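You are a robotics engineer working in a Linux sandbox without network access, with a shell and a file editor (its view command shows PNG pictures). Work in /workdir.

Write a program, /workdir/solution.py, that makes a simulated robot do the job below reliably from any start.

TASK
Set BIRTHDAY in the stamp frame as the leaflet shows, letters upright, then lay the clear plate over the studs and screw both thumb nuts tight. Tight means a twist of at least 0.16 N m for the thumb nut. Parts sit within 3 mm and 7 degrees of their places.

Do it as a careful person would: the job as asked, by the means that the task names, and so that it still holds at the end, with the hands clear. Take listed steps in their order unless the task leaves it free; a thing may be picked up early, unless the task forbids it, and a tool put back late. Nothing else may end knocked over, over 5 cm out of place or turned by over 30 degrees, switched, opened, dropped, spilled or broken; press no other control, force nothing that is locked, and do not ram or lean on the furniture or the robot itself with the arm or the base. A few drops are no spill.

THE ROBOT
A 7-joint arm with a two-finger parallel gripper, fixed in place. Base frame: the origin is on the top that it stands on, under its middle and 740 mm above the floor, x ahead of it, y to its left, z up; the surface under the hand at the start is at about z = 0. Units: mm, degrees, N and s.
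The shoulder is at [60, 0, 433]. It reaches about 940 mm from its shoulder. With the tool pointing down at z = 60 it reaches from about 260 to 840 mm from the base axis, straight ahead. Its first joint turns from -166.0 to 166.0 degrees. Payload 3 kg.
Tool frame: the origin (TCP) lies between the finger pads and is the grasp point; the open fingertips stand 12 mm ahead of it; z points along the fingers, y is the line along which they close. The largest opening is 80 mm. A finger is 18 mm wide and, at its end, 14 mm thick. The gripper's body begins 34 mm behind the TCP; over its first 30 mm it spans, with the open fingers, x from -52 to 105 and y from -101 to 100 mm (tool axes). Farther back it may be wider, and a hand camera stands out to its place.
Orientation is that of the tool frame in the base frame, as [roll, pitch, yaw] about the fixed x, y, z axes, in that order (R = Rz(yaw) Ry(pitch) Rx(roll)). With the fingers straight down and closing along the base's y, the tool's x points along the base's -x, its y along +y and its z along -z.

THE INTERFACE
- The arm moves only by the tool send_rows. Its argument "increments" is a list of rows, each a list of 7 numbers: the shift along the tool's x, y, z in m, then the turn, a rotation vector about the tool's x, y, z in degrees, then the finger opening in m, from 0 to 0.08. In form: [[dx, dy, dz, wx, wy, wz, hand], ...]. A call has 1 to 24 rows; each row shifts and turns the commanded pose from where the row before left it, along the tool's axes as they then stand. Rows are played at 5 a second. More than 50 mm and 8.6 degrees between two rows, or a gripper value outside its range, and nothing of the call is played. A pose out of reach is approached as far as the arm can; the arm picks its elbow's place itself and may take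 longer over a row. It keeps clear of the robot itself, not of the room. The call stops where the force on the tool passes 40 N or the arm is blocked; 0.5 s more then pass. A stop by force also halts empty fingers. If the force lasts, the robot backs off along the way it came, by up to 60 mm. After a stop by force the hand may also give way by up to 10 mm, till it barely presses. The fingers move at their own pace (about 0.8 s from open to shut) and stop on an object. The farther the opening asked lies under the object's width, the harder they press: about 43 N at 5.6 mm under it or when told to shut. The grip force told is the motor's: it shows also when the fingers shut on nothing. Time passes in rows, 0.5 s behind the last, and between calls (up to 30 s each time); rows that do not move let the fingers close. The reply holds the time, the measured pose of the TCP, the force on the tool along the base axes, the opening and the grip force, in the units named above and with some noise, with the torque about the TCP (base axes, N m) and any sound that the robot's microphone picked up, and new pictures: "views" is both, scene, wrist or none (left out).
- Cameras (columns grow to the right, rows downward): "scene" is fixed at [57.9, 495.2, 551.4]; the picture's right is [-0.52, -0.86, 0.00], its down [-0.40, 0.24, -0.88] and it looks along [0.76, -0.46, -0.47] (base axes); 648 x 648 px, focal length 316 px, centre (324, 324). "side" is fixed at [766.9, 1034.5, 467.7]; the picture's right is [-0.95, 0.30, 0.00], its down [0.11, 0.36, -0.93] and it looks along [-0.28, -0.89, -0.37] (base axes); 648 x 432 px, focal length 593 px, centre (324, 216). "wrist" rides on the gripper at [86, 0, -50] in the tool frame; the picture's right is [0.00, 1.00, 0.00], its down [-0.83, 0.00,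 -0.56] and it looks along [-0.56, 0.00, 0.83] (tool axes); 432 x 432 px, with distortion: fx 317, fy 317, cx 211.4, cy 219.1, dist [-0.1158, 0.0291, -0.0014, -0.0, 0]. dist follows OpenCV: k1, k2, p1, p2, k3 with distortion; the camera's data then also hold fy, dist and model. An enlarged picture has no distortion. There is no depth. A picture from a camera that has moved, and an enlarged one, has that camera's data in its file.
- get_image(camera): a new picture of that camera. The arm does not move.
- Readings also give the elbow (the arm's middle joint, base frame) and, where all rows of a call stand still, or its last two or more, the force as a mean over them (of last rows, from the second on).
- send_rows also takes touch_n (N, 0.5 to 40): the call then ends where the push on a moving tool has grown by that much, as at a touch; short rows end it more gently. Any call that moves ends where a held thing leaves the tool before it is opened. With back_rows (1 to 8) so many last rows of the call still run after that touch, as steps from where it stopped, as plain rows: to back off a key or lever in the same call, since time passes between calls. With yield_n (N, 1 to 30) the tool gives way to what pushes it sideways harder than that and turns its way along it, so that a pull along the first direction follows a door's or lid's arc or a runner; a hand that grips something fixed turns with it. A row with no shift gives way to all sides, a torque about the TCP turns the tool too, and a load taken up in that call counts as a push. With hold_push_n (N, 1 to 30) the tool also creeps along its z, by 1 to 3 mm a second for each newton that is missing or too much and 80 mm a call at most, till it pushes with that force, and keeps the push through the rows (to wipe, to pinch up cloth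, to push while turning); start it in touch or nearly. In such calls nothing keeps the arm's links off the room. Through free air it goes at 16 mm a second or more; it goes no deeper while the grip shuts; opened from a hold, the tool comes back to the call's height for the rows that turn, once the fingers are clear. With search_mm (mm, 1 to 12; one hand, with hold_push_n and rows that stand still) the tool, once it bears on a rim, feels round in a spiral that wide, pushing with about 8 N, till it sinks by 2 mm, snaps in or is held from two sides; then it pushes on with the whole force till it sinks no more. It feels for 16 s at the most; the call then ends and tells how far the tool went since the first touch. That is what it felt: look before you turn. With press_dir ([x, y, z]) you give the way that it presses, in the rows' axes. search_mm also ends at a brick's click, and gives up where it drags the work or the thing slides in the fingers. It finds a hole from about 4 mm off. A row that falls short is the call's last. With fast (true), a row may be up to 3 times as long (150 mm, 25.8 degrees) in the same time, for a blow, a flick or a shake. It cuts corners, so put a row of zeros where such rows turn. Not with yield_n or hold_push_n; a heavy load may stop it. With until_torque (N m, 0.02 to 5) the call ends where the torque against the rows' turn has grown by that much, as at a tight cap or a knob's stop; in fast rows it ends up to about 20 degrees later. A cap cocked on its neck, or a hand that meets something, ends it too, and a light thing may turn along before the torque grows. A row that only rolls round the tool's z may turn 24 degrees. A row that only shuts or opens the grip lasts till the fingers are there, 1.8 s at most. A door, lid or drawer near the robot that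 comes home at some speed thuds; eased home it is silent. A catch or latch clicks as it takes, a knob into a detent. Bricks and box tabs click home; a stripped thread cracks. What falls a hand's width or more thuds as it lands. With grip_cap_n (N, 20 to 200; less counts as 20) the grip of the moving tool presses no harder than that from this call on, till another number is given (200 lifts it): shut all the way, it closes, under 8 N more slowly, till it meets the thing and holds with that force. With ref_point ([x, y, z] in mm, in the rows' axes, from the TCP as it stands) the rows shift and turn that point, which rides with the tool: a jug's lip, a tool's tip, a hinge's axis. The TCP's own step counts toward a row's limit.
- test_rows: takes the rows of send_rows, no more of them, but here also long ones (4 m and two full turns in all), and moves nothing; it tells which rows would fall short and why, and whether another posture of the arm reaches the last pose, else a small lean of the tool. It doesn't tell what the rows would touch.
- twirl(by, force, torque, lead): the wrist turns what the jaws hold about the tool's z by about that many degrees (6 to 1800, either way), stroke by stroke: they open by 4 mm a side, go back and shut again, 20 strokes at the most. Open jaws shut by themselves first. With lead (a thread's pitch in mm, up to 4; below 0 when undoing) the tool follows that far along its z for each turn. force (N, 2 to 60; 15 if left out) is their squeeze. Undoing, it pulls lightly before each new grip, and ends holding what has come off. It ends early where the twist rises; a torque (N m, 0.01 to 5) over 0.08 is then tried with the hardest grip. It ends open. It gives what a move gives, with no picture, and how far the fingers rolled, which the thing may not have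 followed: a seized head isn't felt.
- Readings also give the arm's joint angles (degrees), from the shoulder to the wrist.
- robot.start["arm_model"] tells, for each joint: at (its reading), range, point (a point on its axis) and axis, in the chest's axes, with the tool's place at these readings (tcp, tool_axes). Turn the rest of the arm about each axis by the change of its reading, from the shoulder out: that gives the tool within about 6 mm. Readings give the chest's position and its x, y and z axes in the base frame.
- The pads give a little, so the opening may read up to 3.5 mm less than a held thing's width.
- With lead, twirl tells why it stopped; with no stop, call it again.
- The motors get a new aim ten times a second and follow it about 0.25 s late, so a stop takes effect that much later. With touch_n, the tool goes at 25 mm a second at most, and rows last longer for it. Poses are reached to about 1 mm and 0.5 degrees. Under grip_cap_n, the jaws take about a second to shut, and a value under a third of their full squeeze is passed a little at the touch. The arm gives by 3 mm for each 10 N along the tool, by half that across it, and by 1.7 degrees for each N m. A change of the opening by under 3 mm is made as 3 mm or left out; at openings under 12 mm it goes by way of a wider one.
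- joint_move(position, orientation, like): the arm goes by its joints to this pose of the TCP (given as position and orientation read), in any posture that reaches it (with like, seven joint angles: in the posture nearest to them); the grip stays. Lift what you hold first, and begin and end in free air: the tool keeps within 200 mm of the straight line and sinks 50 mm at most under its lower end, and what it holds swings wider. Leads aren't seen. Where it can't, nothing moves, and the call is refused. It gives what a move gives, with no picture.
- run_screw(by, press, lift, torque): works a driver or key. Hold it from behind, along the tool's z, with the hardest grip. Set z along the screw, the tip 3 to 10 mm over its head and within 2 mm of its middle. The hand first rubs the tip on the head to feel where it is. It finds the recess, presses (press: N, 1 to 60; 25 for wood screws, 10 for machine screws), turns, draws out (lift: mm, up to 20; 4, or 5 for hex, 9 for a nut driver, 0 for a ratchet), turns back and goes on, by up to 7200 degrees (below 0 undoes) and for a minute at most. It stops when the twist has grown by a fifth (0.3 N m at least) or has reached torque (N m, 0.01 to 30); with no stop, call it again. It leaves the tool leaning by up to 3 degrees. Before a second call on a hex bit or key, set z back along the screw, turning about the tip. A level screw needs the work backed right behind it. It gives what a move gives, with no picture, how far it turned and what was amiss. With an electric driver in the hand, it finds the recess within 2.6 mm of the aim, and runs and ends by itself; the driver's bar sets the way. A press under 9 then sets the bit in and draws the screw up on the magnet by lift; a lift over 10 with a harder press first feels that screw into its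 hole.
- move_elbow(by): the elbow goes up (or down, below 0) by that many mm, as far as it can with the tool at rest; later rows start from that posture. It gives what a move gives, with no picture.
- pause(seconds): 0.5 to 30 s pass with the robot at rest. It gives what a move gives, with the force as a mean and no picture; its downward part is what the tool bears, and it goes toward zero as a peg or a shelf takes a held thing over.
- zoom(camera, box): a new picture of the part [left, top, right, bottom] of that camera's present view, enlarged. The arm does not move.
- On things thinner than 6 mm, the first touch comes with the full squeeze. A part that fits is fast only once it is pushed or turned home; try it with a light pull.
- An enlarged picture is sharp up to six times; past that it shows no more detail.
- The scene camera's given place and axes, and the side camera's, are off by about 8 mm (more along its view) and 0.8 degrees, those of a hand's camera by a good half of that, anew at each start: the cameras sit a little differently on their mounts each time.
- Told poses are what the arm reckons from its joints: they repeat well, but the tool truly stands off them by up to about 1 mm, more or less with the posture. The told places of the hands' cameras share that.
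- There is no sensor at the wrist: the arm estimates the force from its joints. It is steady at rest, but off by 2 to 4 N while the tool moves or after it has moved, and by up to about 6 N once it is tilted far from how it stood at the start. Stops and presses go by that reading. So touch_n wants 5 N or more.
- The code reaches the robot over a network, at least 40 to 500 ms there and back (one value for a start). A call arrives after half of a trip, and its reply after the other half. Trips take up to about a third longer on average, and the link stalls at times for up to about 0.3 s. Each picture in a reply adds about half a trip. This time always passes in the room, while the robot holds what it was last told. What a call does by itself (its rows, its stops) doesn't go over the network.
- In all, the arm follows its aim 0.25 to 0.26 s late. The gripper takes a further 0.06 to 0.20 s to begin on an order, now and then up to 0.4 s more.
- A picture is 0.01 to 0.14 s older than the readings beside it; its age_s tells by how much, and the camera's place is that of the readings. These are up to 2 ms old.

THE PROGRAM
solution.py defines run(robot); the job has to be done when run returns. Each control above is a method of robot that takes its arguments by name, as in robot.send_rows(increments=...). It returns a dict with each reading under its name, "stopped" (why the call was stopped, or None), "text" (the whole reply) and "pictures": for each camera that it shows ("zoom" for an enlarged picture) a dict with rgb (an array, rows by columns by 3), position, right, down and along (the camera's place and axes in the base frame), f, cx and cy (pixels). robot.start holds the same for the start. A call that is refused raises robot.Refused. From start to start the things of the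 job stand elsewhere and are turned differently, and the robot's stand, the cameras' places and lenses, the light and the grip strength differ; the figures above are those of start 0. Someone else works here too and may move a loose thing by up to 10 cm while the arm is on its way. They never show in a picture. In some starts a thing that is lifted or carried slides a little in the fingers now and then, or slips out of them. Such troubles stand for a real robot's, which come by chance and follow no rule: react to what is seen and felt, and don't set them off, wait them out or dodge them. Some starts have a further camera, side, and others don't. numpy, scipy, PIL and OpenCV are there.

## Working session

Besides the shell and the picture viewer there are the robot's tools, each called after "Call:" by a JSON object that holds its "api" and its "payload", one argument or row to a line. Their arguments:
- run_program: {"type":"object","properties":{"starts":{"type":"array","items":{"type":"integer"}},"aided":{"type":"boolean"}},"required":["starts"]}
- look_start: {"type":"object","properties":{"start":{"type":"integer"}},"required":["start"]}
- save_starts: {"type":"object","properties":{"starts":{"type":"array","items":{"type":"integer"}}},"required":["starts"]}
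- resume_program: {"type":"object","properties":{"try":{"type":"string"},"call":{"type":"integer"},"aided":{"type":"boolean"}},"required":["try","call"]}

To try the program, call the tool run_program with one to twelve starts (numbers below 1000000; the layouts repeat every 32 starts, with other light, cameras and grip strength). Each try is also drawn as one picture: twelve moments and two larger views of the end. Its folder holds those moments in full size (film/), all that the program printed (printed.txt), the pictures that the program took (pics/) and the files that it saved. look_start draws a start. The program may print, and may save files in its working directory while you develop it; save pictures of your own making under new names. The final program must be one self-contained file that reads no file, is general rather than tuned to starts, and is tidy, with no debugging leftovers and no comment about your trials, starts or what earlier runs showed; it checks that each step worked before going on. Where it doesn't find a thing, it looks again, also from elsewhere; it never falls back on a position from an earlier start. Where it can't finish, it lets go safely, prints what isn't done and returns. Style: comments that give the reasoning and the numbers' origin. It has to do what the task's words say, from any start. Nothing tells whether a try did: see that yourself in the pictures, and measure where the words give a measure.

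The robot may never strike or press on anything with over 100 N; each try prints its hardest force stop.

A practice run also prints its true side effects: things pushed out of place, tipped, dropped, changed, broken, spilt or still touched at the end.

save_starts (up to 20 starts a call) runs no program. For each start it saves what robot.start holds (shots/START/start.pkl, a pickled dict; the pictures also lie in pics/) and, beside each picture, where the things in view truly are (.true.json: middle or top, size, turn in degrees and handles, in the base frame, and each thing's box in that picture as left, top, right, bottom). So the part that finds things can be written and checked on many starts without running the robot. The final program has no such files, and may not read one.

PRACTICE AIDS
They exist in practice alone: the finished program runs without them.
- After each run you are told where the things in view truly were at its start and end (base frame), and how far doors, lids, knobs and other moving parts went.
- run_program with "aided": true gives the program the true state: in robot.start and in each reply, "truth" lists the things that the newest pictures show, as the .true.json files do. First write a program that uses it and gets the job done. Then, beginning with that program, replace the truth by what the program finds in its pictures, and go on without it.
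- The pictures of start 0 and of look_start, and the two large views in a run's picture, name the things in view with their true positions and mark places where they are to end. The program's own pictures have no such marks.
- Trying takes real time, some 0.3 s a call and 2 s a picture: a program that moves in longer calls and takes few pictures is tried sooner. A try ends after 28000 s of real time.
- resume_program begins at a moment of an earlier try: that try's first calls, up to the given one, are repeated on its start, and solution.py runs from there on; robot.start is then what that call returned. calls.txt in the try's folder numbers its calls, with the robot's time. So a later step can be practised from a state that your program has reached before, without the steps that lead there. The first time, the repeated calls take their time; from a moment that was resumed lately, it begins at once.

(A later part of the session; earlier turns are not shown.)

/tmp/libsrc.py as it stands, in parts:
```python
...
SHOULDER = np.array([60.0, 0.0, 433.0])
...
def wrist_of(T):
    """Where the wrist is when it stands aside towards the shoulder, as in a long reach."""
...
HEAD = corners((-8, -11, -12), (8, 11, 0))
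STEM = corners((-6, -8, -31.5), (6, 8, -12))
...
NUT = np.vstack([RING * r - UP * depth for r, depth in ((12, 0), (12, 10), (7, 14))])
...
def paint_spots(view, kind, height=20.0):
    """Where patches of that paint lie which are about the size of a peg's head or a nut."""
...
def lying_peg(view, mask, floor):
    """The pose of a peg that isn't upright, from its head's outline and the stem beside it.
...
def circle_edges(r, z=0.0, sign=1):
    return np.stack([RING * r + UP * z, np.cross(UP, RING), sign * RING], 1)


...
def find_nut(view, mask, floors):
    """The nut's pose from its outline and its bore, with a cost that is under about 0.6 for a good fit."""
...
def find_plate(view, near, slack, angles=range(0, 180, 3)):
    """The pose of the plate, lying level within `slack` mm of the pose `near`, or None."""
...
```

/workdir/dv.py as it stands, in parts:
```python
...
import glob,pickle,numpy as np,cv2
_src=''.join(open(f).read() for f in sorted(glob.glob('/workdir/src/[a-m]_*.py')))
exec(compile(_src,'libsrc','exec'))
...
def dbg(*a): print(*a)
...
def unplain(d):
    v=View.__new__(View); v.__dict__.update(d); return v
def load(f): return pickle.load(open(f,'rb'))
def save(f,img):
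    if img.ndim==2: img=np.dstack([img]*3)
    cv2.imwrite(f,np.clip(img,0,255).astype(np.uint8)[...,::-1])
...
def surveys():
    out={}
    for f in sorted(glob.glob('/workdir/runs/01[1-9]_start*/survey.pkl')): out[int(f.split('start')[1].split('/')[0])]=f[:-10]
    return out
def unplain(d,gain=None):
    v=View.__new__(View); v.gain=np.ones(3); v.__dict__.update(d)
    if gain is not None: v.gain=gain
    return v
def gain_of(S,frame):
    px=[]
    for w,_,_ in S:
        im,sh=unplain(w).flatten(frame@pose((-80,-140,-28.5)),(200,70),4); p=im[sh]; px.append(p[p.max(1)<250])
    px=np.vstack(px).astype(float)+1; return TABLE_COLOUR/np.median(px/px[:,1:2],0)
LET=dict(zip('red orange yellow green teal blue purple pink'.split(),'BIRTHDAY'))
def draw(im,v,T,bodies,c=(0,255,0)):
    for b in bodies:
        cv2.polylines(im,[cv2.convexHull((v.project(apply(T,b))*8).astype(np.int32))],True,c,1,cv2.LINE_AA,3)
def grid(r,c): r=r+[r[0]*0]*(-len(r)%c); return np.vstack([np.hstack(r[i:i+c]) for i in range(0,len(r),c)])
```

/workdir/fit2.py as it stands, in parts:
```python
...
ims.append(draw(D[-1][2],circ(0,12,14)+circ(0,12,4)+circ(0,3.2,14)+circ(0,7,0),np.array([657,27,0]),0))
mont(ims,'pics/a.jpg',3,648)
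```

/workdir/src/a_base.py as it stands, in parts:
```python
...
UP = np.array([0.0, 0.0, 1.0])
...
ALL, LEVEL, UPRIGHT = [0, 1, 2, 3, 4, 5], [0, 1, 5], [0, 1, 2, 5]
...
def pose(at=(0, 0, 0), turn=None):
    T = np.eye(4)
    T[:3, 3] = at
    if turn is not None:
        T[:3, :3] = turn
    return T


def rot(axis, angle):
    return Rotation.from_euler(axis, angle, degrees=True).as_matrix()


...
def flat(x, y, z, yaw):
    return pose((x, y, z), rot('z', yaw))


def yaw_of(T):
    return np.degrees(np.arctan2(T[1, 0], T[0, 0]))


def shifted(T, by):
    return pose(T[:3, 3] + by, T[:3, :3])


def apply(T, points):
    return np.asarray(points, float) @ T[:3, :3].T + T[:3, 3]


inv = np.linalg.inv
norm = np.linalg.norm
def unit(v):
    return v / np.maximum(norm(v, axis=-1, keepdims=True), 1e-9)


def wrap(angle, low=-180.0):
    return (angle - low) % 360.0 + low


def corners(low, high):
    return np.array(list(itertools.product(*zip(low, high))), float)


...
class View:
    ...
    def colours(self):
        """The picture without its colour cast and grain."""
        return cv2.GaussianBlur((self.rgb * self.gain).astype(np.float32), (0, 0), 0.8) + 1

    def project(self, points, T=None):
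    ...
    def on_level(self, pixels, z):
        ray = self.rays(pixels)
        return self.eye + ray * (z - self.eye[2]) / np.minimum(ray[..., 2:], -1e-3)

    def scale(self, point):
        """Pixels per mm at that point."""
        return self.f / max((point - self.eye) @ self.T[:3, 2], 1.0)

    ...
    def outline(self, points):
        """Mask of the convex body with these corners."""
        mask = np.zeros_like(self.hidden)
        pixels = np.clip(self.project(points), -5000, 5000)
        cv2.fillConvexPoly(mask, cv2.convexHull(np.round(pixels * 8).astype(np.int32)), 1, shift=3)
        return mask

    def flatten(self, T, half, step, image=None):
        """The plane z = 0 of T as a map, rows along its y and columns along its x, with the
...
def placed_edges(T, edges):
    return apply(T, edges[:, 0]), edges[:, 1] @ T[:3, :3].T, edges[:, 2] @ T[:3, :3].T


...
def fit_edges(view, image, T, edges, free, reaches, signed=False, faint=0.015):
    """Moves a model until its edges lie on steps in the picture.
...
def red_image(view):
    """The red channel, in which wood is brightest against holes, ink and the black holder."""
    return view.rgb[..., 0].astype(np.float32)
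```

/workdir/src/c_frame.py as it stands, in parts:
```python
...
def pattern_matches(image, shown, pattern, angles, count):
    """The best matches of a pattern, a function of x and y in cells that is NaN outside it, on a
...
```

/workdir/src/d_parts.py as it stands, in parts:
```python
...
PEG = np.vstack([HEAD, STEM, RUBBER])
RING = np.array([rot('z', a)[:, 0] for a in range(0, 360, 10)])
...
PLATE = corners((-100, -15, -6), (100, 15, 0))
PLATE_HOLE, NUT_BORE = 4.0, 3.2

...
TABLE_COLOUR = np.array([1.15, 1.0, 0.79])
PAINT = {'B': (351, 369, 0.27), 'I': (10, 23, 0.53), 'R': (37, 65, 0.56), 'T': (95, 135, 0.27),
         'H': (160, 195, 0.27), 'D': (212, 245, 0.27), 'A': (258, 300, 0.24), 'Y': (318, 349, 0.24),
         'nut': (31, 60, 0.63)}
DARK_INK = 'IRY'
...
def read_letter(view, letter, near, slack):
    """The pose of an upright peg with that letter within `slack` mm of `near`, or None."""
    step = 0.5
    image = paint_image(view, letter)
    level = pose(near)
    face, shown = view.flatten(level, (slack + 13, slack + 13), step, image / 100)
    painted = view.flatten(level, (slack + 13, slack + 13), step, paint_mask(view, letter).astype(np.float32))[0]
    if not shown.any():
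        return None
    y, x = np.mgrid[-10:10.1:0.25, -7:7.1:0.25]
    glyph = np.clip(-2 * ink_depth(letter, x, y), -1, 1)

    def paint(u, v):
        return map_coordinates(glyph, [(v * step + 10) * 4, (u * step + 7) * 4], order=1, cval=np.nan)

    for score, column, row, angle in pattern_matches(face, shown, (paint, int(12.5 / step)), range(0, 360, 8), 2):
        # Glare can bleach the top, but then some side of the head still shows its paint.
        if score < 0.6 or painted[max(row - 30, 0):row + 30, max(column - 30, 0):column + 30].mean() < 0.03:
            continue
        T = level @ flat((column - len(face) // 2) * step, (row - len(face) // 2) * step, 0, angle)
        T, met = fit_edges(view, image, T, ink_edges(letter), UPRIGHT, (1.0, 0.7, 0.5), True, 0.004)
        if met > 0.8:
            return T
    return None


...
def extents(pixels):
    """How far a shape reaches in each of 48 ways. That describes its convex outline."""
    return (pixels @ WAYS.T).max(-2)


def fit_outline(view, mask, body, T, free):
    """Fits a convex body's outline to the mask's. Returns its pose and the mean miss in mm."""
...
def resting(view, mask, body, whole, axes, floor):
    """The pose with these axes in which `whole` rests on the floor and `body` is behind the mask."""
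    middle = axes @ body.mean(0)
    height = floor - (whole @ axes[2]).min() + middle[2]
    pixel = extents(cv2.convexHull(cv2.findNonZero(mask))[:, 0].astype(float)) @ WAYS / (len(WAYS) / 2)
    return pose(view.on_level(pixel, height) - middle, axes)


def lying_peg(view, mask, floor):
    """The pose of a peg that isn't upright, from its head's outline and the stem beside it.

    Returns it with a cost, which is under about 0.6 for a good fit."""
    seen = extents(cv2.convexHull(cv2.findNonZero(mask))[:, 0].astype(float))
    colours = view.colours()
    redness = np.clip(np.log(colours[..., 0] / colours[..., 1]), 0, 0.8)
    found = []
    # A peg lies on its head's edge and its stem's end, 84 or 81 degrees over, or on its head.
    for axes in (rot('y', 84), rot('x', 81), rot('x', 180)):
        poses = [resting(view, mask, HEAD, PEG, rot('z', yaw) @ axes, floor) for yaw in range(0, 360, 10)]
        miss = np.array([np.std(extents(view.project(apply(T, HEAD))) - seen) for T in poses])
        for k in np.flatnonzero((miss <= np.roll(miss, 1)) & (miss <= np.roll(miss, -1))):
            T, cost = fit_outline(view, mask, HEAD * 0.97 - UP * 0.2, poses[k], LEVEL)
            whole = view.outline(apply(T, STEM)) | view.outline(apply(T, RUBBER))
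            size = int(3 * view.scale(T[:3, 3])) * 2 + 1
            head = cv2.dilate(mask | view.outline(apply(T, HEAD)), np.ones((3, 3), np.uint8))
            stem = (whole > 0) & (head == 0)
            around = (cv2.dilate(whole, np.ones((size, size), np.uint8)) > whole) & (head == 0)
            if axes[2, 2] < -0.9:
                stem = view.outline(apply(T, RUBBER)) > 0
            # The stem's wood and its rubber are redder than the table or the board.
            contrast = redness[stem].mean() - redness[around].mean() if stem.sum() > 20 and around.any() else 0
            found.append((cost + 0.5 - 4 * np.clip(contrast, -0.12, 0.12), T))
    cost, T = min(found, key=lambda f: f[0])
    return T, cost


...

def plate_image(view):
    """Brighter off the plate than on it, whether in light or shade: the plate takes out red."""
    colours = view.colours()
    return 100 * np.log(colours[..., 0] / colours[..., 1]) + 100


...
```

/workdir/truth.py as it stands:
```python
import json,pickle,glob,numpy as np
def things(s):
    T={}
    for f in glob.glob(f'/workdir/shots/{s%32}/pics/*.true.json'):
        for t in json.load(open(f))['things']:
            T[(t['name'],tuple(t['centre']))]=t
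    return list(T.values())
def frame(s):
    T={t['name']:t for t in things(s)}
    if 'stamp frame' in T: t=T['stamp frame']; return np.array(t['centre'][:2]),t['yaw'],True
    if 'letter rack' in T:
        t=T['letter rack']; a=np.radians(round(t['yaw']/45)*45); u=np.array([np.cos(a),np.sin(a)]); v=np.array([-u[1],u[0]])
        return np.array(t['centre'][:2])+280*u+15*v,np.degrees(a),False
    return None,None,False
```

```bash
cd /workdir && cat > /tmp/t.py <<'E'
import sys,time; sys.path.insert(0,'/workdir')
from dv import *
ims=[]; t0=time.time(); E=[]
for s,d in surveys().items():
    S,frame,mount=load(d+'survey.pkl'); g=gain_of(S,frame)
    items=[(t,z,'far') for _,_,Z in S for t,z in Z]+[(t,z,'near') for t,vs in load(d+'close.pkl') for z in vs]
    for t,z,w in items:
        v=unplain(z,g); c=np.array(t['centre']); L=LET.get(t['name'].split()[0])
        if 'plate' in t['name']:
            T=find_plate(v,flat(c[0]+5,c[1]-7,24,0),20)
            print(s,'plate',None if T is None else (T[:3,3]-c-3*UP,round(wrap(2*(yaw_of(T)-t['yaw']))/2,1)),end='; ') ; continue
        if not('nut' in t['name'] or L and t['tilt']): continue
        sp=paint_spots(v,L or 'nut',c[2])
        if not sp: print('\n',s,t['name'],w,'NO SPOT'); ims.append(cv2.resize(v.rgb,(200,200))); continue
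        p,m=min(sp,key=lambda q:norm(q[0]-c)); t1=time.time()
        T,cost=lying_peg(v,m,0) if L else find_nut(v,m,(0,9))
        mid=apply(T,(0,0,-16.5 if L else -7)); tilt=np.degrees(np.arccos(T[2,2])); e=mid-c
        bad=norm(e)>(4 if w=='far' else 2) or abs(tilt-(t['tilt'] or 0))>5 or cost>0.6
        if not L: E.append((cost,norm(e),w=='far'))
        if t['tilt'] or bad:
            print('\n',s,t['name'][:6],w,t['tilt'],'->',int(tilt),e,round(cost,2),round(time.time()-t1,2),end=' ')
            im=v.rgb.copy(); im[cv2.morphologyEx(m,cv2.MORPH_GRADIENT,np.ones((2,2)))>0]=(0,0,255)
            draw(im,v,T,[HEAD,STEM] if L else [NUT,circle_edges(3.2)[:,0]]); px=v.project(c).astype(int); r=int(26*v.scale(c))
            im=cv2.getRectSubPix(im,(2*r,2*r),tuple(map(float,px))); im=cv2.resize(im,(200,200),interpolation=cv2.INTER_AREA); cv2.putText(im,f'{s} {w}',(2,12),0,.45,(0,0,255)); ims.append(im)
E=np.array(E); print('\n',np.percentile(E[:,0],[10,50,90,100]),np.percentile(E[E[:,2]==0,1],[50,90]))
save('pics/a.jpg',grid(ims,8))
E
python3 /tmp/t.py 2>&1 | sed 's/array//g; s/np.float64//g'
```

```text
 0 thumb  far 0 -> 20 [ 4.22 -1.58 -6.97] 0.29 0.17 0 plate (([ 0.79,  0.22, -0.85]), (-0.1)); 
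 0 thumb  near 0 -> 0 [ 4.82 -0.61 -9.  ] 0.36 0.19 
 12 thumb  far 0 -> 0 [ 1.3  -4.98 -9.  ] 0.36 0.17 12 plate (([-0.21,  0.37, -1.18]), (-0.2)); 
 18 thumb  far 44 -> 42 [ 0.07 -0.53  0.24] 0.31 0.18 18 plate (([ 0.08, -0.37, -0.38]), (-0.3)); 
 18 thumb  near 44 -> 43 [-0.21 -0.41  0.22] 0.43 0.19 
 18 thumb  near 44 -> 144 [ 1.25 -2.87  3.52] 0.32 0.18 
 11 thumb nut far NO SPOT

 11 thumb  far 41 -> 42 [-0.37 -0.79  0.19] 0.22 0.17 11 plate (([ 0.07, -0.04, -1.19]), (0.1)); 
 11 thumb  near 41 -> 40 [-0.45 -1.15  0.01] 0.2 0.19 
 11 thumb  near 41 -> 40 [-0.71 -1.23 -0.  ] 0.23 0.18 
 13 thumb nut far NO SPOT

 13 thumb  far 0 -> 68 [3.89 3.29 3.63] 4.04 0.17 13 plate (([ 0.51, -1.18, -0.61]), (-0.4)); 
 19 purple far 84 -> 81 [0.84 1.09 2.25] 0.55 0.1 
 19 purple near 84 -> 84 [ 1.81  2.14 -0.46] 1.63 0.12 
 19 purple near 84 -> 81 [18.93  1.93  2.25] 1.08 0.13 19 plate (([ 0.48,  1.52, -1.42]), (-0.4)); 
 2 blue l far 80 -> 81 [0.36 1.23 0.25] 0.65 0.12 
 2 thumb  far 0 -> 0 [ 0.88  4.15 -9.  ] 0.27 0.17 
 2 blue l near 80 -> 81 [0.56 0.34 0.25] 0.13 0.15 
 2 blue l near 80 -> 81 [0.2  0.09 0.25] 0.29 0.14 2 plate (([ 1.59,  0.52, -1.69]), (-0.4)); 
 2 thumb  near 0 -> 17 [1.23 1.3  1.75] 0.22 0.2 
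 21 thumb  far 0 -> 8 [1.09 1.53 1.01] 0.24 0.19 
 21 red le far 81 -> 84 [-0.01  2.26 -2.46] 0.66 0.15 
 21 red le near 81 -> 84 [ 1.87  1.99 -2.46] 0.53 0.17 
 21 red le near 81 -> 179 [-3.37 -5.65  6.5 ] 0.46 0.16 21 plate (([ 1.27,  1.83, -1.71]), (-0.0)); 
 21 thumb  near 0 -> 0 [-0.02  2.36  0.  ] 0.08 0.2 
 23 thumb  far 55 -> 55 [0.97 1.2  0.11] 1.0 0.19 23 plate (([ 0.04,  1.45, -1.23]), (-0.1)); 
 23 thumb  near 55 -> 52 [-0.47  0.97  0.11] 0.37 0.2 
 23 thumb  near 55 -> 59 [-0.41  0.59  0.44] 1.1 0.19 
 25 thumb  far 0 -> 0 [ 2.53  3.57 -9.  ] 0.32 0.19 
 25 thumb nut far NO SPOT
25 plate (([-0.52,  0.82, -1.41]), (-0.3)); 
 26 thumb  far 0 -> 88 [ 5.13 -0.33  5.16] 1.25 0.22 26 plate (([ 1.84, -0.47, -1.1 ]), (0.1)); 
 26 thumb  near 0 -> 15 [ 1.69 -0.71  1.58] 0.24 0.25 
 28 thumb  far 0 -> 19 [1.16 1.67 1.99] 0.22 0.22 28 plate (([ 0.04,  0.91, -1.75]), (0.0)); 6 plate (([ 0.92,  0.14, -1.75]), (-0.2)); 
 7 yellow far 80 -> 81 [1.51 0.39 0.25] 0.32 0.12 
 7 thumb nut far NO SPOT

 7 yellow near 80 -> 81 [1.08 0.32 0.25] 0.21 0.17 
 7 yellow near 80 -> 81 [1.01 0.16 0.25] 0.26 0.14 7 plate (([ 1.38, -0.31, -1.42]), (-0.3)); 
 [0.07 0.2  0.37 4.04] [0.93 2.42]
```

View /workdir/pics/a.jpg

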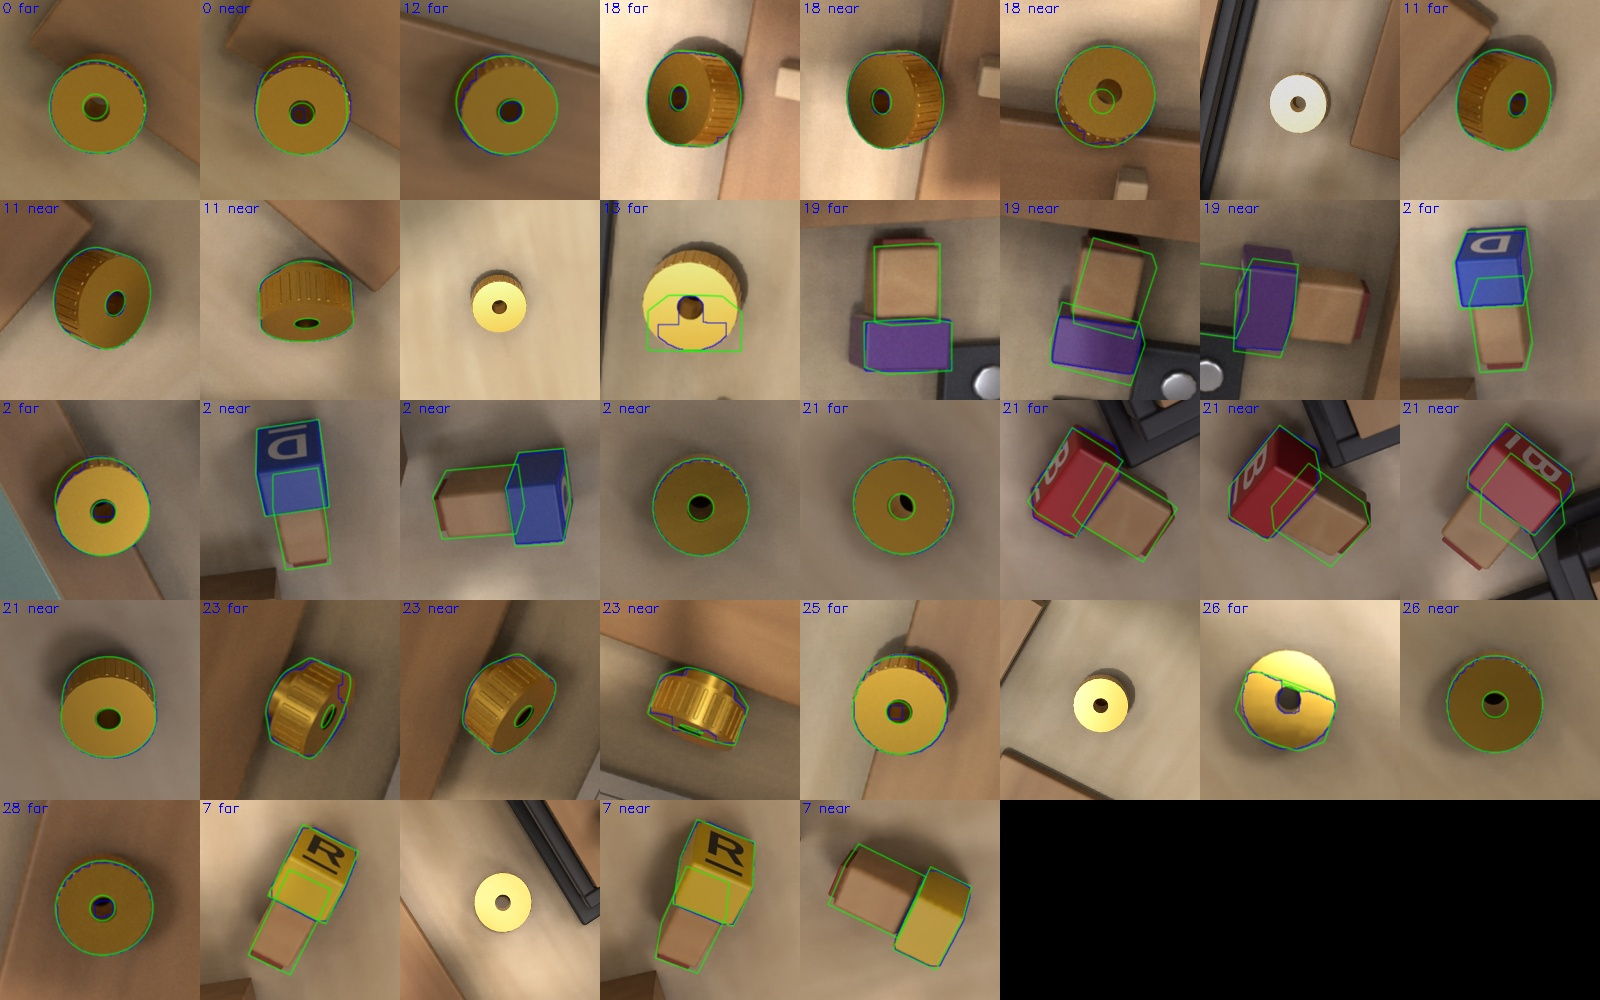

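```bash
cd /workdir && python3 - <<'E'
p='src/d_parts.py'; s=open(p).read()
s=s.replace("""'T': (95, 135, 0.27),
         'H': (160, 195, 0.27), 'D': (212, 245, 0.27), 'A': (258, 300, 0.24), 'Y': (318, 349, 0.24),
         'nut': (31, 60, 0.63)}""","""'T': (85, 140, 0.27),
         'H': (150, 200, 0.25), 'D': (208, 252, 0.2), 'A': (255, 313, 0.17), 'Y': (316, 350, 0.22),
         'nut': (31, 60, 0.62)}""")
a=s.index('def lying_peg'); b=s.index('def plate_image')
s=s[:a]+'''def peg_edges(view, T):
    """The edges of a peg's head and stem that the camera sees. They are rounded by 0.5 mm."""
    eye = apply(inv(T), view.eye)
    boxes = [(body.min(0) + 0.15, body.max(0) - 0.15) for body in (HEAD, STEM)]
    rows = []
    for (low, high), other in zip(boxes, boxes[::-1]):
        for along, (i, j) in enumerate(((1, 2), (2, 0), (0, 1))):
            for a, b in itertools.product((-1, 1), repeat=2):
                points = np.tile(low, (8, 1))
                points[:, along] = np.linspace(low[along] + 1.2, high[along] - 1.2, 8)
                points[:, i], points[:, j] = (high if a > 0 else low)[i], (high if b > 0 else low)[j]
                if a * (eye - points[0])[i] < 0 and b * (eye - points[0])[j] < 0:
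                    continue
                ray = eye - points + 1e-6
                ends = np.sort([(other[0] - 0.3 - points) / ray, (other[1] + 0.3 - points) / ray], 0)
                covered = np.maximum(ends[0].max(1), 0) < ends[1].min(1)
                rows += [(p, np.eye(3)[along], np.cross(np.eye(3)[along], eye - p) / 100) for p in points[~covered]]
    return np.array(rows)


def lying_peg(view, mask, floor):
    """The pose of a peg that isn't upright, and the share of its edges that were met.

    The head's outline gives some likely poses; the stem's edges tell them apart."""
    seen = extents(cv2.convexHull(cv2.findNonZero(mask))[:, 0].astype(float))
    image = view.colours()
    found = []
    # A peg lies on its head's edge and its stem's end, 84 or 81 degrees over, or on its head.
    for axes in (rot('y', 84), rot('x', 81), rot('x', 180)):
        poses = [resting(view, mask, HEAD, PEG, rot('z', yaw) @ axes, floor) for yaw in range(0, 360, 10)]
        miss = np.array([np.std(extents(view.project(apply(T, HEAD))) - seen) for T in poses])
        for k in np.flatnonzero((miss <= np.roll(miss, 1)) & (miss <= np.roll(miss, -1))):
            T, _ = fit_outline(view, mask, HEAD * 0.97 - UP * 0.2, poses[k], LEVEL)
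            level = pose(T[:3, 3])
            edges = np.stack(placed_edges(inv(level) @ T, peg_edges(view, T)), 1)
            fitted, met = fit_edges(view, image, level, edges, LEVEL, (2.5, 1.5, 0.8), faint=0.008)
            T = fitted @ inv(level) @ T
            # The paint has to lie on the head.
            head = view.outline(apply(T, HEAD))
            found.append((met * min(1, 1.05 * (mask & head).sum() / mask.sum()), T))
    met, T = max(found, key=lambda f: f[0])
    return T, met


def circle_edges(r, z=0.0, sign=1):
    return np.stack([RING * r + UP * z, np.cross(UP, RING), sign * RING], 1)


def nut_edges(view, T):
    """The rims of the nut's head, boss and bore that the camera sees."""
    eye = apply(inv(T), view.eye)
    near = RING @ eye > 12
    if eye[2] > -5:
        return np.vstack([circle_edges(NUT_RIM), circle_edges(NUT_BORE, 0, -1), circle_edges(NUT_RIM, -10)[near]])
    return np.vstack([circle_edges(NUT_RIM, -10), circle_edges(NUT_BORE, -14, -1), circle_edges(7, -14),
                      circle_edges(NUT_RIM)[near]])


def fit_nut(view, T, free, reaches=(2.0, 1.2, 0.7)):
    return fit_edges(view, view.colours(), T, nut_edges(view, T), free, reaches, faint=0.008)


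def upright_nut(view, near, slack):
    """The pose of an upright nut within `slack` mm of `near`, or None. It is found by its dark
    bore, since glare can bleach the brass."""
    step = 0.5
    level = pose(near)
    image, shown = view.flatten(level, (slack + 12, slack + 12), step, np.log(red_image(view) + 12))
    if not shown.any():
        return None

    def paint(x, y):
        r = np.hypot(x, y) * step
        return np.where(r < 10, -1.0 * (r < NUT_BORE), np.nan)

    for score, column, row, _ in pattern_matches(image, shown, (paint, int(11 / step)), [0], 3):
        if score > 0.5:
            T = level @ pose(((column - len(image) // 2) * step, (row - len(image) // 2) * step, 0))
            T, met = fit_nut(view, T, [0, 1, 2])
            dbg('   upright', round(score, 2), round(met, 2))
            if met > 0.8:
                return T
    return None


def leaning_nut(view, mask, floor):
    """The pose of a nut that leans, lies on its rim or on its head, and the share of its edges met."""
    found = []
    for axes in [rot('x', 180)] + [rot('z', yaw) @ rot('y', tilt) for yaw in range(0, 360, 60) for tilt in (35, 70)]:
        level = axes[2, 2] < -0.9
        T, _ = fit_outline(view, mask, NUT, resting(view, mask, NUT, NUT, axes, floor), [0, 1] if level else [0, 1, 3, 4])
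        T, met = fit_nut(view, T, [0, 1, 2] if level else [0, 1, 2, 3, 4])
        found.append((met, T))
    met, T = max(found, key=lambda f: f[0])
    return T, met


'''+s[b:]
s=s.replace("PLATE_HOLE, NUT_BORE = 4.0, 3.2","PLATE_HOLE, NUT_BORE, NUT_RIM = 4.0, 3.2, 11.9")
open(p,'w').write(s)
E
cat > /tmp/t.py <<'E'
import sys,time; sys.path.insert(0,'/workdir')
from dv import *
import dv
log=[]; dv.dbg=lambda *a:log.append(a[1:])
ims=[]; t0=time.time(); E=[]
for s,d in surveys().items():
    S,frame,mount=load(d+'survey.pkl'); g=gain_of(S,frame)
    items=[(t,z,'far') for _,_,Z in S for t,z in Z]+[(t,z,'near') for t,vs in load(d+'close.pkl') for z in vs]
    for t,z,w in items:
        v=unplain(z,g); c=np.array(t['centre']); L=LET.get(t['name'].split()[0])
        if not('nut' in t['name'] or L and t['tilt']): continue
        T=None; log.clear(); t1=time.time()
        if not L:
            T=upright_nut(v,v.on_level(v.project(c+UP*7),14),10); cost=log[-1][1] if log else 0
            if T is not None and not t['tilt']: E.append((cost,T[2,3]-7-c[2],w=='far'))
        if T is None:
            sp=paint_spots(v,L or 'nut',c[2])
            if not sp: print('\n',s,t['name'],w,'NO SPOT',log); ims.append(cv2.resize(v.rgb,(200,200))); continue
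            p,m=min(sp,key=lambda q:norm(q[0]-c))
            T,cost=lying_peg(v,m,0) if L else leaning_nut(v,m,0)
        mid=apply(T,(0,0,-16.5 if L else -7)); tilt=np.degrees(np.arccos(T[2,2])); e=mid-c
        bad=norm(e)>(6 if w=='far' else 3) or abs(tilt-(t['tilt'] or 0))>3 or cost<=0.8
        if t['tilt'] or bad:
            print('\n',s,t['name'][:6],w,t['tilt'],'->',int(tilt),e,round(cost,2),round(time.time()-t1,2),log,end=' ')
            im=v.rgb.copy()
            draw(im,v,T,[HEAD,STEM] if L else [NUT,circle_edges(3.2)[:,0]]); px=v.project(c).astype(int); r=int(26*v.scale(c))
            im=cv2.getRectSubPix(im,(2*r,2*r),tuple(map(float,px))); im=cv2.resize(im,(200,200),interpolation=cv2.INTER_AREA); cv2.putText(im,f'{s} {w}',(2,12),0,.45,(0,0,255)); ims.append(im)
E=np.array(E); print('\n',np.percentile(E[:,0],[0,10,50,90,100]),[np.percentile(E[E[:,2]==k,1],[0,10,50,90,100]) for k in (0,1)])
save('pics/a.jpg',grid(ims,8))
E
python3 /tmp/t.py 2>&1 | sed 's/array//g; s/np.float64//g; s/np.float32//g'
```

```text
 18 thumb  far 44 -> 43 [-0.51 -1.13  3.67] 0.96 0.34 [((0.67), (0.35)), ((0.57), (0.36)), ((0.56), (0.4))] 
 18 thumb  near 44 -> 43 [-0.43 -1.26  1.87] 0.93 0.34 [((0.62), (0.62)), ((0.54), (0.44))] 
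 18 thumb  near 44 -> 43 [ 0.33 -1.28  2.28] 0.91 0.41 [((0.93), (0.72)), ((0.57), (0.6)), ((0.55), (0.43))] 
 11 thumb  far 41 -> 40 [-1.13 -1.47  2.31] 0.93 0.39 [((0.79), (0.46)), ((0.53), (0.47))] 
 11 thumb  near 41 -> 40 [-1.   -1.58  1.7 ] 0.93 0.38 [((0.78), (0.45))] 
 11 thumb  near 41 -> 40 [-0.39 -1.6   1.3 ] 0.96 0.39 [((0.62), (0.52))] 
 11 thumb  near 0 -> 0 [-1.17 -1.23  2.7 ] 0.93 0.02 [((0.95), (0.93))] 
 19 purple far 84 -> 84 [ 0.52  0.19 -0.46] 0.54 0.33 [] 
 19 purple near 84 -> 84 [ 0.16  0.51 -0.46] 0.62 0.3 [] 
 19 purple near 84 -> 84 [-0.46  0.61 -0.46] 0.57 0.33 [] 
 2 blue l far 80 -> 81 [0.09 0.76 0.25] 0.68 0.33 [] 
 2 blue l near 80 -> 81 [0.35 0.22 0.25] 0.69 0.35 [] 
 2 blue l near 80 -> 81 [ 0.13 -0.04  0.25] 0.61 0.33 [] 
 21 red le far 81 -> 84 [ 1.55  2.38 -2.46] 0.4 0.33 [] 
 21 red le near 81 -> 84 [ 1.    2.27 -2.46] 0.48 0.29 [] 
 21 red le near 81 -> 84 [ 0.27  3.19 -2.46] 0.43 0.34 [] 
 23 thumb  far 55 -> 54 [0.27 1.29 2.16] 0.98 0.3 [((0.57), (0.4)), ((0.52), (0.49))] 
 23 thumb  near 55 -> 54 [-1.01  1.11  1.53] 0.97 0.31 [((0.64), (0.47)), ((0.6), (0.61)), ((0.56), (0.41))] 
 23 thumb  near 55 -> 54 [-0.38  1.11  1.43] 1.0 0.28 [((0.65), (0.55)), ((0.51), (0.47))] 
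 26 thumb  near 0 -> 0 [ 0.71 -2.07  2.41] 0.95 0.01 [((0.91), (0.95))] 
 7 yellow far 80 -> 81 [ 1.69 -0.19  0.25] 0.76 0.27 [] 
 7 yellow near 80 -> 81 [ 0.98 -0.03  0.25] 0.81 0.31 [] 
 7 yellow near 80 -> 81 [1.73 0.23 0.25] 0.64 0.26 [] 
 [0.82 0.91 0.97 0.99 1.  ] [([1.48, 1.83, 2.04, 2.33, 2.7 ]), ([2.39, 2.62, 3.17, 4.25, 5.6 ])]
```

```bash
cd /workdir && python3 - <<'E'
p='src/d_parts.py'; s=open(p).read()
s=s.replace("NUT_BORE, NUT_RIM = 4.0, 3.2, 11.9","NUT_BORE, NUT_RIM = 4.0, 3.2, 12.0")
s=s.replace("            dbg('   upright', round(score, 2), round(met, 2))\n","")
s=s.replace('''    met, T = max(found, key=lambda f: f[0])
    return T, met


def circle_edges''','''    met, T = max(found, key=lambda f: f[0])
    # It may also lie with one end on something.
    propped, better = fit_edges(view, image, T, peg_edges(view, T), ALL, (2.0, 1.2, 0.8), faint=0.008)
    return (propped, better) if better > met + 0.08 and apply(propped, PEG)[:, 2].min() > floor - 3 else (T, met)


def circle_edges''')
open(p,'w').write(s)
E
cat > src/e_room.py <<'E'


# ---------------------------------------------------------------- what the hand must keep clear of
RACK_SIZE, BOARD_SIZE = (210.0, 112.0, 18.0), (360.0, 75.0, 9.0)
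LEAFLET_WIDTH, LEAFLET_DEPTH, LEAFLET_HEIGHT = 420.0, 193.0, 265.0


def box(T, low, high):
    """A box as its middle's pose and its half sizes."""
    low, high = np.array(low, float), np.array(high, float)
    return T @ pose((low + high) / 2), (high - low) / 2


def block(T, width, depth, height):
    return box(T, (-width / 2, -depth / 2, 0), (width / 2, depth / 2, height))


def outside(points, half):
    """Distance from a box, for points in its axes; below 0 inside it."""
    d = abs(points) - half
    return norm(np.maximum(d, 0), axis=-1) + np.minimum(d.max(-1), 0)


def edge_points(T, half):
    rows = []
    for along in range(3):
        t = np.linspace(-1, 1, int(half[along] / 2) + 2)
        for a, b in itertools.product((-1, 1), repeat=2):
            rows.append(np.roll(np.stack(np.broadcast_arrays(t, a, b), 1), along, 1) * half)
    return apply(T, np.vstack(rows))


@functools.cache
def hand_boxes(gap):
    """Low and high corners of the hand's parts in the tool's axes, the fingertips first."""
    y = gap / 2
    fingers = [((-9, y, -6), (9, y + 14, 12)), ((-10, y + 4, -14), (10, y + 20, -6)), ((-11, y + 6, -36), (11, y + 26, -14))]
    boxes = [b for low, high in fingers for b in ((low, high), ((low[0], -high[1], low[2]), (high[0], -low[1], high[2])))]
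    boxes += [((-30, -101, -105), (30, 101, -35)), ((-52, -26, -100), (-29, 26, -42)),
              ((68, -16, -85), (105, 16, -42)), ((30, -20, -110), (80, 20, -62))]
    return np.array(boxes, float)


class Room:
    """Named groups of boxes."""

    def __init__(self):
        self.things = {}
        self.put('table', [block(pose(-50 * UP), 4000, 4000, 50)], edges=False)
        # The robot's stand; a mast rises from one of its rear corners.
        self.put('stand', [box(np.eye(4), (-225, -222, 0), (138, 222, 100))]
                 + [block(pose((-185, y, 100)), 60, 60, 700) for y in (-172, 172)])

    def put(self, name, boxes, edges=True):
        points = np.vstack([edge_points(*b) for b in boxes]) if edges and boxes else np.zeros((0, 3))
        self.things[name] = (boxes, points)
        self.cache = {}

    def without(self, names):
        names = frozenset(names)
        if names not in self.cache:
            things = [thing for name, thing in self.things.items() if name not in names]
            boxes = [b for thing in things for b in thing[0]]
            self.cache[names] = (np.array([inv(T) for T, _ in boxes]), np.array([half for _, half in boxes]),
                                 np.vstack([thing[1] for thing in things]))
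        return self.cache[names]

    def distance(self, points, but=()):
        """Each point's distance from the nearest thing."""
        into, halves, _ = self.without(but)
        return outside(np.atleast_2d(points) @ into[:, :3, :3].transpose(0, 2, 1) + into[:, None, :3, 3], halves[:, None]).min(0)

    def clearance(self, T, gap, but=(), load=None):
        """The least distance from the hand, the wrist and the points of a load to any thing."""
        boxes = hand_boxes(round(gap))
        own = np.vstack([corners(*b) for b in boxes] + ([] if load is None else [load]))
        wrist = wrist_of(T)
        # The wrist and the forearm, which runs from it to above the shoulder, count as balls.
        balls = np.vstack([apply(T, [(0, 0, -140), (0, 0, -200), (0, 0, -250)]), wrist,
                           wrist + 110 * unit(SHOULDER + 250 * UP - wrist)])
        least = (self.distance(np.vstack([apply(T, own), balls]), but)
                 - np.r_[np.zeros(len(own)), 58, 58, 58, 70, 62]).min()
        points = (self.without(but)[2] - T[:3, 3]) @ T[:3, :3]
        points = points[(abs(points + (-25, 0, 50)) < (110, 130, 95)).all(1)]
        if len(points):
            least = min(least, outside(points[:, None] - boxes.mean(1), (boxes[:, 1] - boxes[:, 0]) / 2).min())
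        return least

    def floors(self, point, slack):
        """The heights that a thing near this point may rest at."""
        heights = [0.0]
        for name in ('board', 'rack'):
            for T, half in self.things.get(name, ([], None))[0][:1]:
                away = outside(apply(inv(T), point)[:2], half[:2])
                if away < slack:
                    heights = ([] if away < -slack else heights) + [2 * half[2]]
        return heights


class Plan:
    """The survey's pictures laid over one another, as seen from above, in the frame's axes."""
    STEP, HALF = 2.0, (460, 380)

    def __init__(self, views, frame):
        self.views = views
        self.origin = frame @ pose((-110, 0, -frame[2, 3]))

    def layers(self, z, feature):
        layers = [view.flatten(shifted(self.origin, z * UP), self.HALF, self.STEP, feature(view.colours()))
                  for view in self.views]
        return np.ma.array([image for image, _ in layers], mask=[~shown for _, shown in layers])

    def place(self, column, row, angle=0.0):
        return self.origin @ flat(column * self.STEP - self.HALF[0], row * self.STEP - self.HALF[1], 0, angle)

    def find(self, z, feature, pattern):
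        image = np.ma.median(self.layers(z, feature), 0)
        score, *place = pattern_matches(image.filled(0).astype(np.float32) * 4, ~np.ma.getmaskarray(image),
                                        pattern, np.arange(-9, 9.1, 1), 1)[0]
        dbg('   plan', round(score, 2))
        return self.place(*place) if score > 0.4 else None

    def wooden(self, size):
        """The rack or the board: their wood is redder than the table's. Only the rim counts, since
        things lie on them."""
        def paint(x, y):
            out = np.maximum(abs(x) * self.STEP - size[0] / 2, abs(y) * self.STEP - size[1] / 2)
            return np.where(abs(out) < 12, 1.0 * (out < 0), np.nan)

        return self.find(size[2], lambda c: np.clip(np.log(c[..., 0] / c[..., 1]), 0.14, 0.34),
                         (paint, int((np.hypot(*size[:2]) / 2 + 17) / self.STEP)))

    def leaflet(self):
        """The middle of the leaflet's foot: its paper is bluer than the table."""
        def paint(x, y):
            x, y = abs(x) * self.STEP - LEAFLET_WIDTH / 2, y * self.STEP
            return np.where((x < 30) & (y > -12) & (y < 24), 1.0 * ((x < 0) & (y > 0)), np.nan)

        return self.find(0, lambda c: np.clip(np.log(c[..., 2] / c[..., 1]), -0.24, -0.08),
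                         (paint, int((LEAFLET_WIDTH / 2 + 32) / self.STEP)))

    def bare(self):
        """Where at least one picture shows bare table, and where any shows anything."""
        def like_table(colours):
            hue, saturation, _ = cv2.split(cv2.cvtColor(colours, cv2.COLOR_RGB2HSV))
            return ((hue > 26) & (hue < 65) & (saturation > 0.15) & (saturation < 0.44)).astype(np.float32)

        layers = self.layers(0, like_table)
        return layers.max(0).filled(0) > 0.5, layers.count(0) > 0
E
cat > /tmp/t.py <<'E'
import sys,time; sys.path.insert(0,'/workdir')
from dv import *
import dv
log=[]; dv.dbg=lambda *a:log.append(float(a[1]))
ims=[]
for s,d in surveys().items():
    S,frame,mount=load(d+'survey.pkl'); g=gain_of(S,frame); V=[unplain(w,g) for w,_,_ in S]; t0=time.time(); log.clear()
    P=Plan(V,frame); TR={t['name']:t for _,tr,_ in S for t in tr}; out=[]
    im=np.ma.median(np.ma.array([P.layers(0,lambda c:np.ascontiguousarray(c[...,k])) for k in range(3)]),1).filled(0).transpose(1,2,0).clip(0,255).astype(np.uint8).copy()
    t0=time.time()
    for name,T,o in (('letter rack',P.wooden(RACK_SIZE),0),('clamp board',P.wooden(BOARD_SIZE),0),('birthday stamp leaflet',P.leaflet(),96.5)):
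        t=TR.get(name)
        if T is None or t is None: out.append((name[:5],T is None,t is None)); continue
        D=inv(flat(*t['centre'],t['yaw']))@T; out.append((np.round(D[:2,3]+(0,o),1).tolist(),round(float(yaw_of(D)),1)))
    bare,seen=P.bare(); im[~bare]//=3; im[~bare,2]+=90
    print(s,out,np.round(log,2),round(time.time()-t0,1)); ims.append(cv2.resize(im[::-1],None,fx=.75,fy=.75))
save('pics/a.jpg',grid(ims,5))
E
python3 /tmp/t.py
```

```text
0 [([5.6, -0.1], -1.1), ([0.7, -0.5], -0.1), ([-3.8, 3.0], -0.1)] [0.84 0.87 0.96] 1.2
12 [([4.0, -1.2], -1.0), ([1.1, -1.7], -0.0), ([-2.6, 1.8], -0.0)] [0.89 0.89 0.95] 1.2
18 [([-2.8, -0.0], -1.0), ([-1.8, -1.7], 0.0), ([6.8, 1.7], 0.0)] [0.9  0.84 0.92] 1.2
11 [([-2.6, -0.2], 1.1), ([-2.9, -2.0], 0.1), ([5.9, 2.7], 0.1)] [0.91 0.86 0.93] 1.3
13 [([-3.0, -0.2], 0.6), ([-1.2, -2.2], -0.4), ([6.1, -0.3], -0.4)] [0.91 0.91 0.93] 1.3
19 [([-1.7, -0.1], 0.8), ([-1.1, -0.6], -0.2), ([5.5, 1.8], -0.2)] [0.87 0.91 0.94] 1.2
2 [([4.5, -1.3], -1.3), ([1.1, -0.9], -0.3), ([-2.7, 1.2], -0.3)] [0.83 0.86 0.95] 1.3
21 [([3.0, -4.1], -0.6), ([-0.6, -2.1], 0.4), ([-3.8, -0.4], 1.4)] [0.87 0.88 0.93] 1.3
23 [([-3.0, 0.2], 0.9), ([-2.8, -0.1], -0.1), ([10.8, 4.1], 0.9)] [0.88 0.88 0.93] 1.3
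25 [([-2.6, -0.7], 0.9), ([-2.5, -0.2], -0.1), ([2.9, 3.6], -0.1)] [0.9  0.91 0.94] 1.3
26 [([3.2, 2.1], 0.2), ([0.8, 1.1], -0.8), ([-4.5, 4.7], -0.8)] [0.8  0.88 0.94] 1.3
28 [([-2.1, -0.3], 1.0), ([-1.0, -0.5], -0.0), ([3.4, 2.0], -0.0)] [0.87 0.91 0.94] 1.4
6 [([-2.1, -0.0], 0.8), ([-1.5, -2.5], -0.2), ([4.9, 0.2], -0.2)] [0.91 0.86 0.93] 1.4
7 [([4.1, -1.1], -0.9), ([1.2, -0.6], -0.9), ([-0.5, 2.6], 0.1)] [0.84 0.88 0.94] 1.4
```

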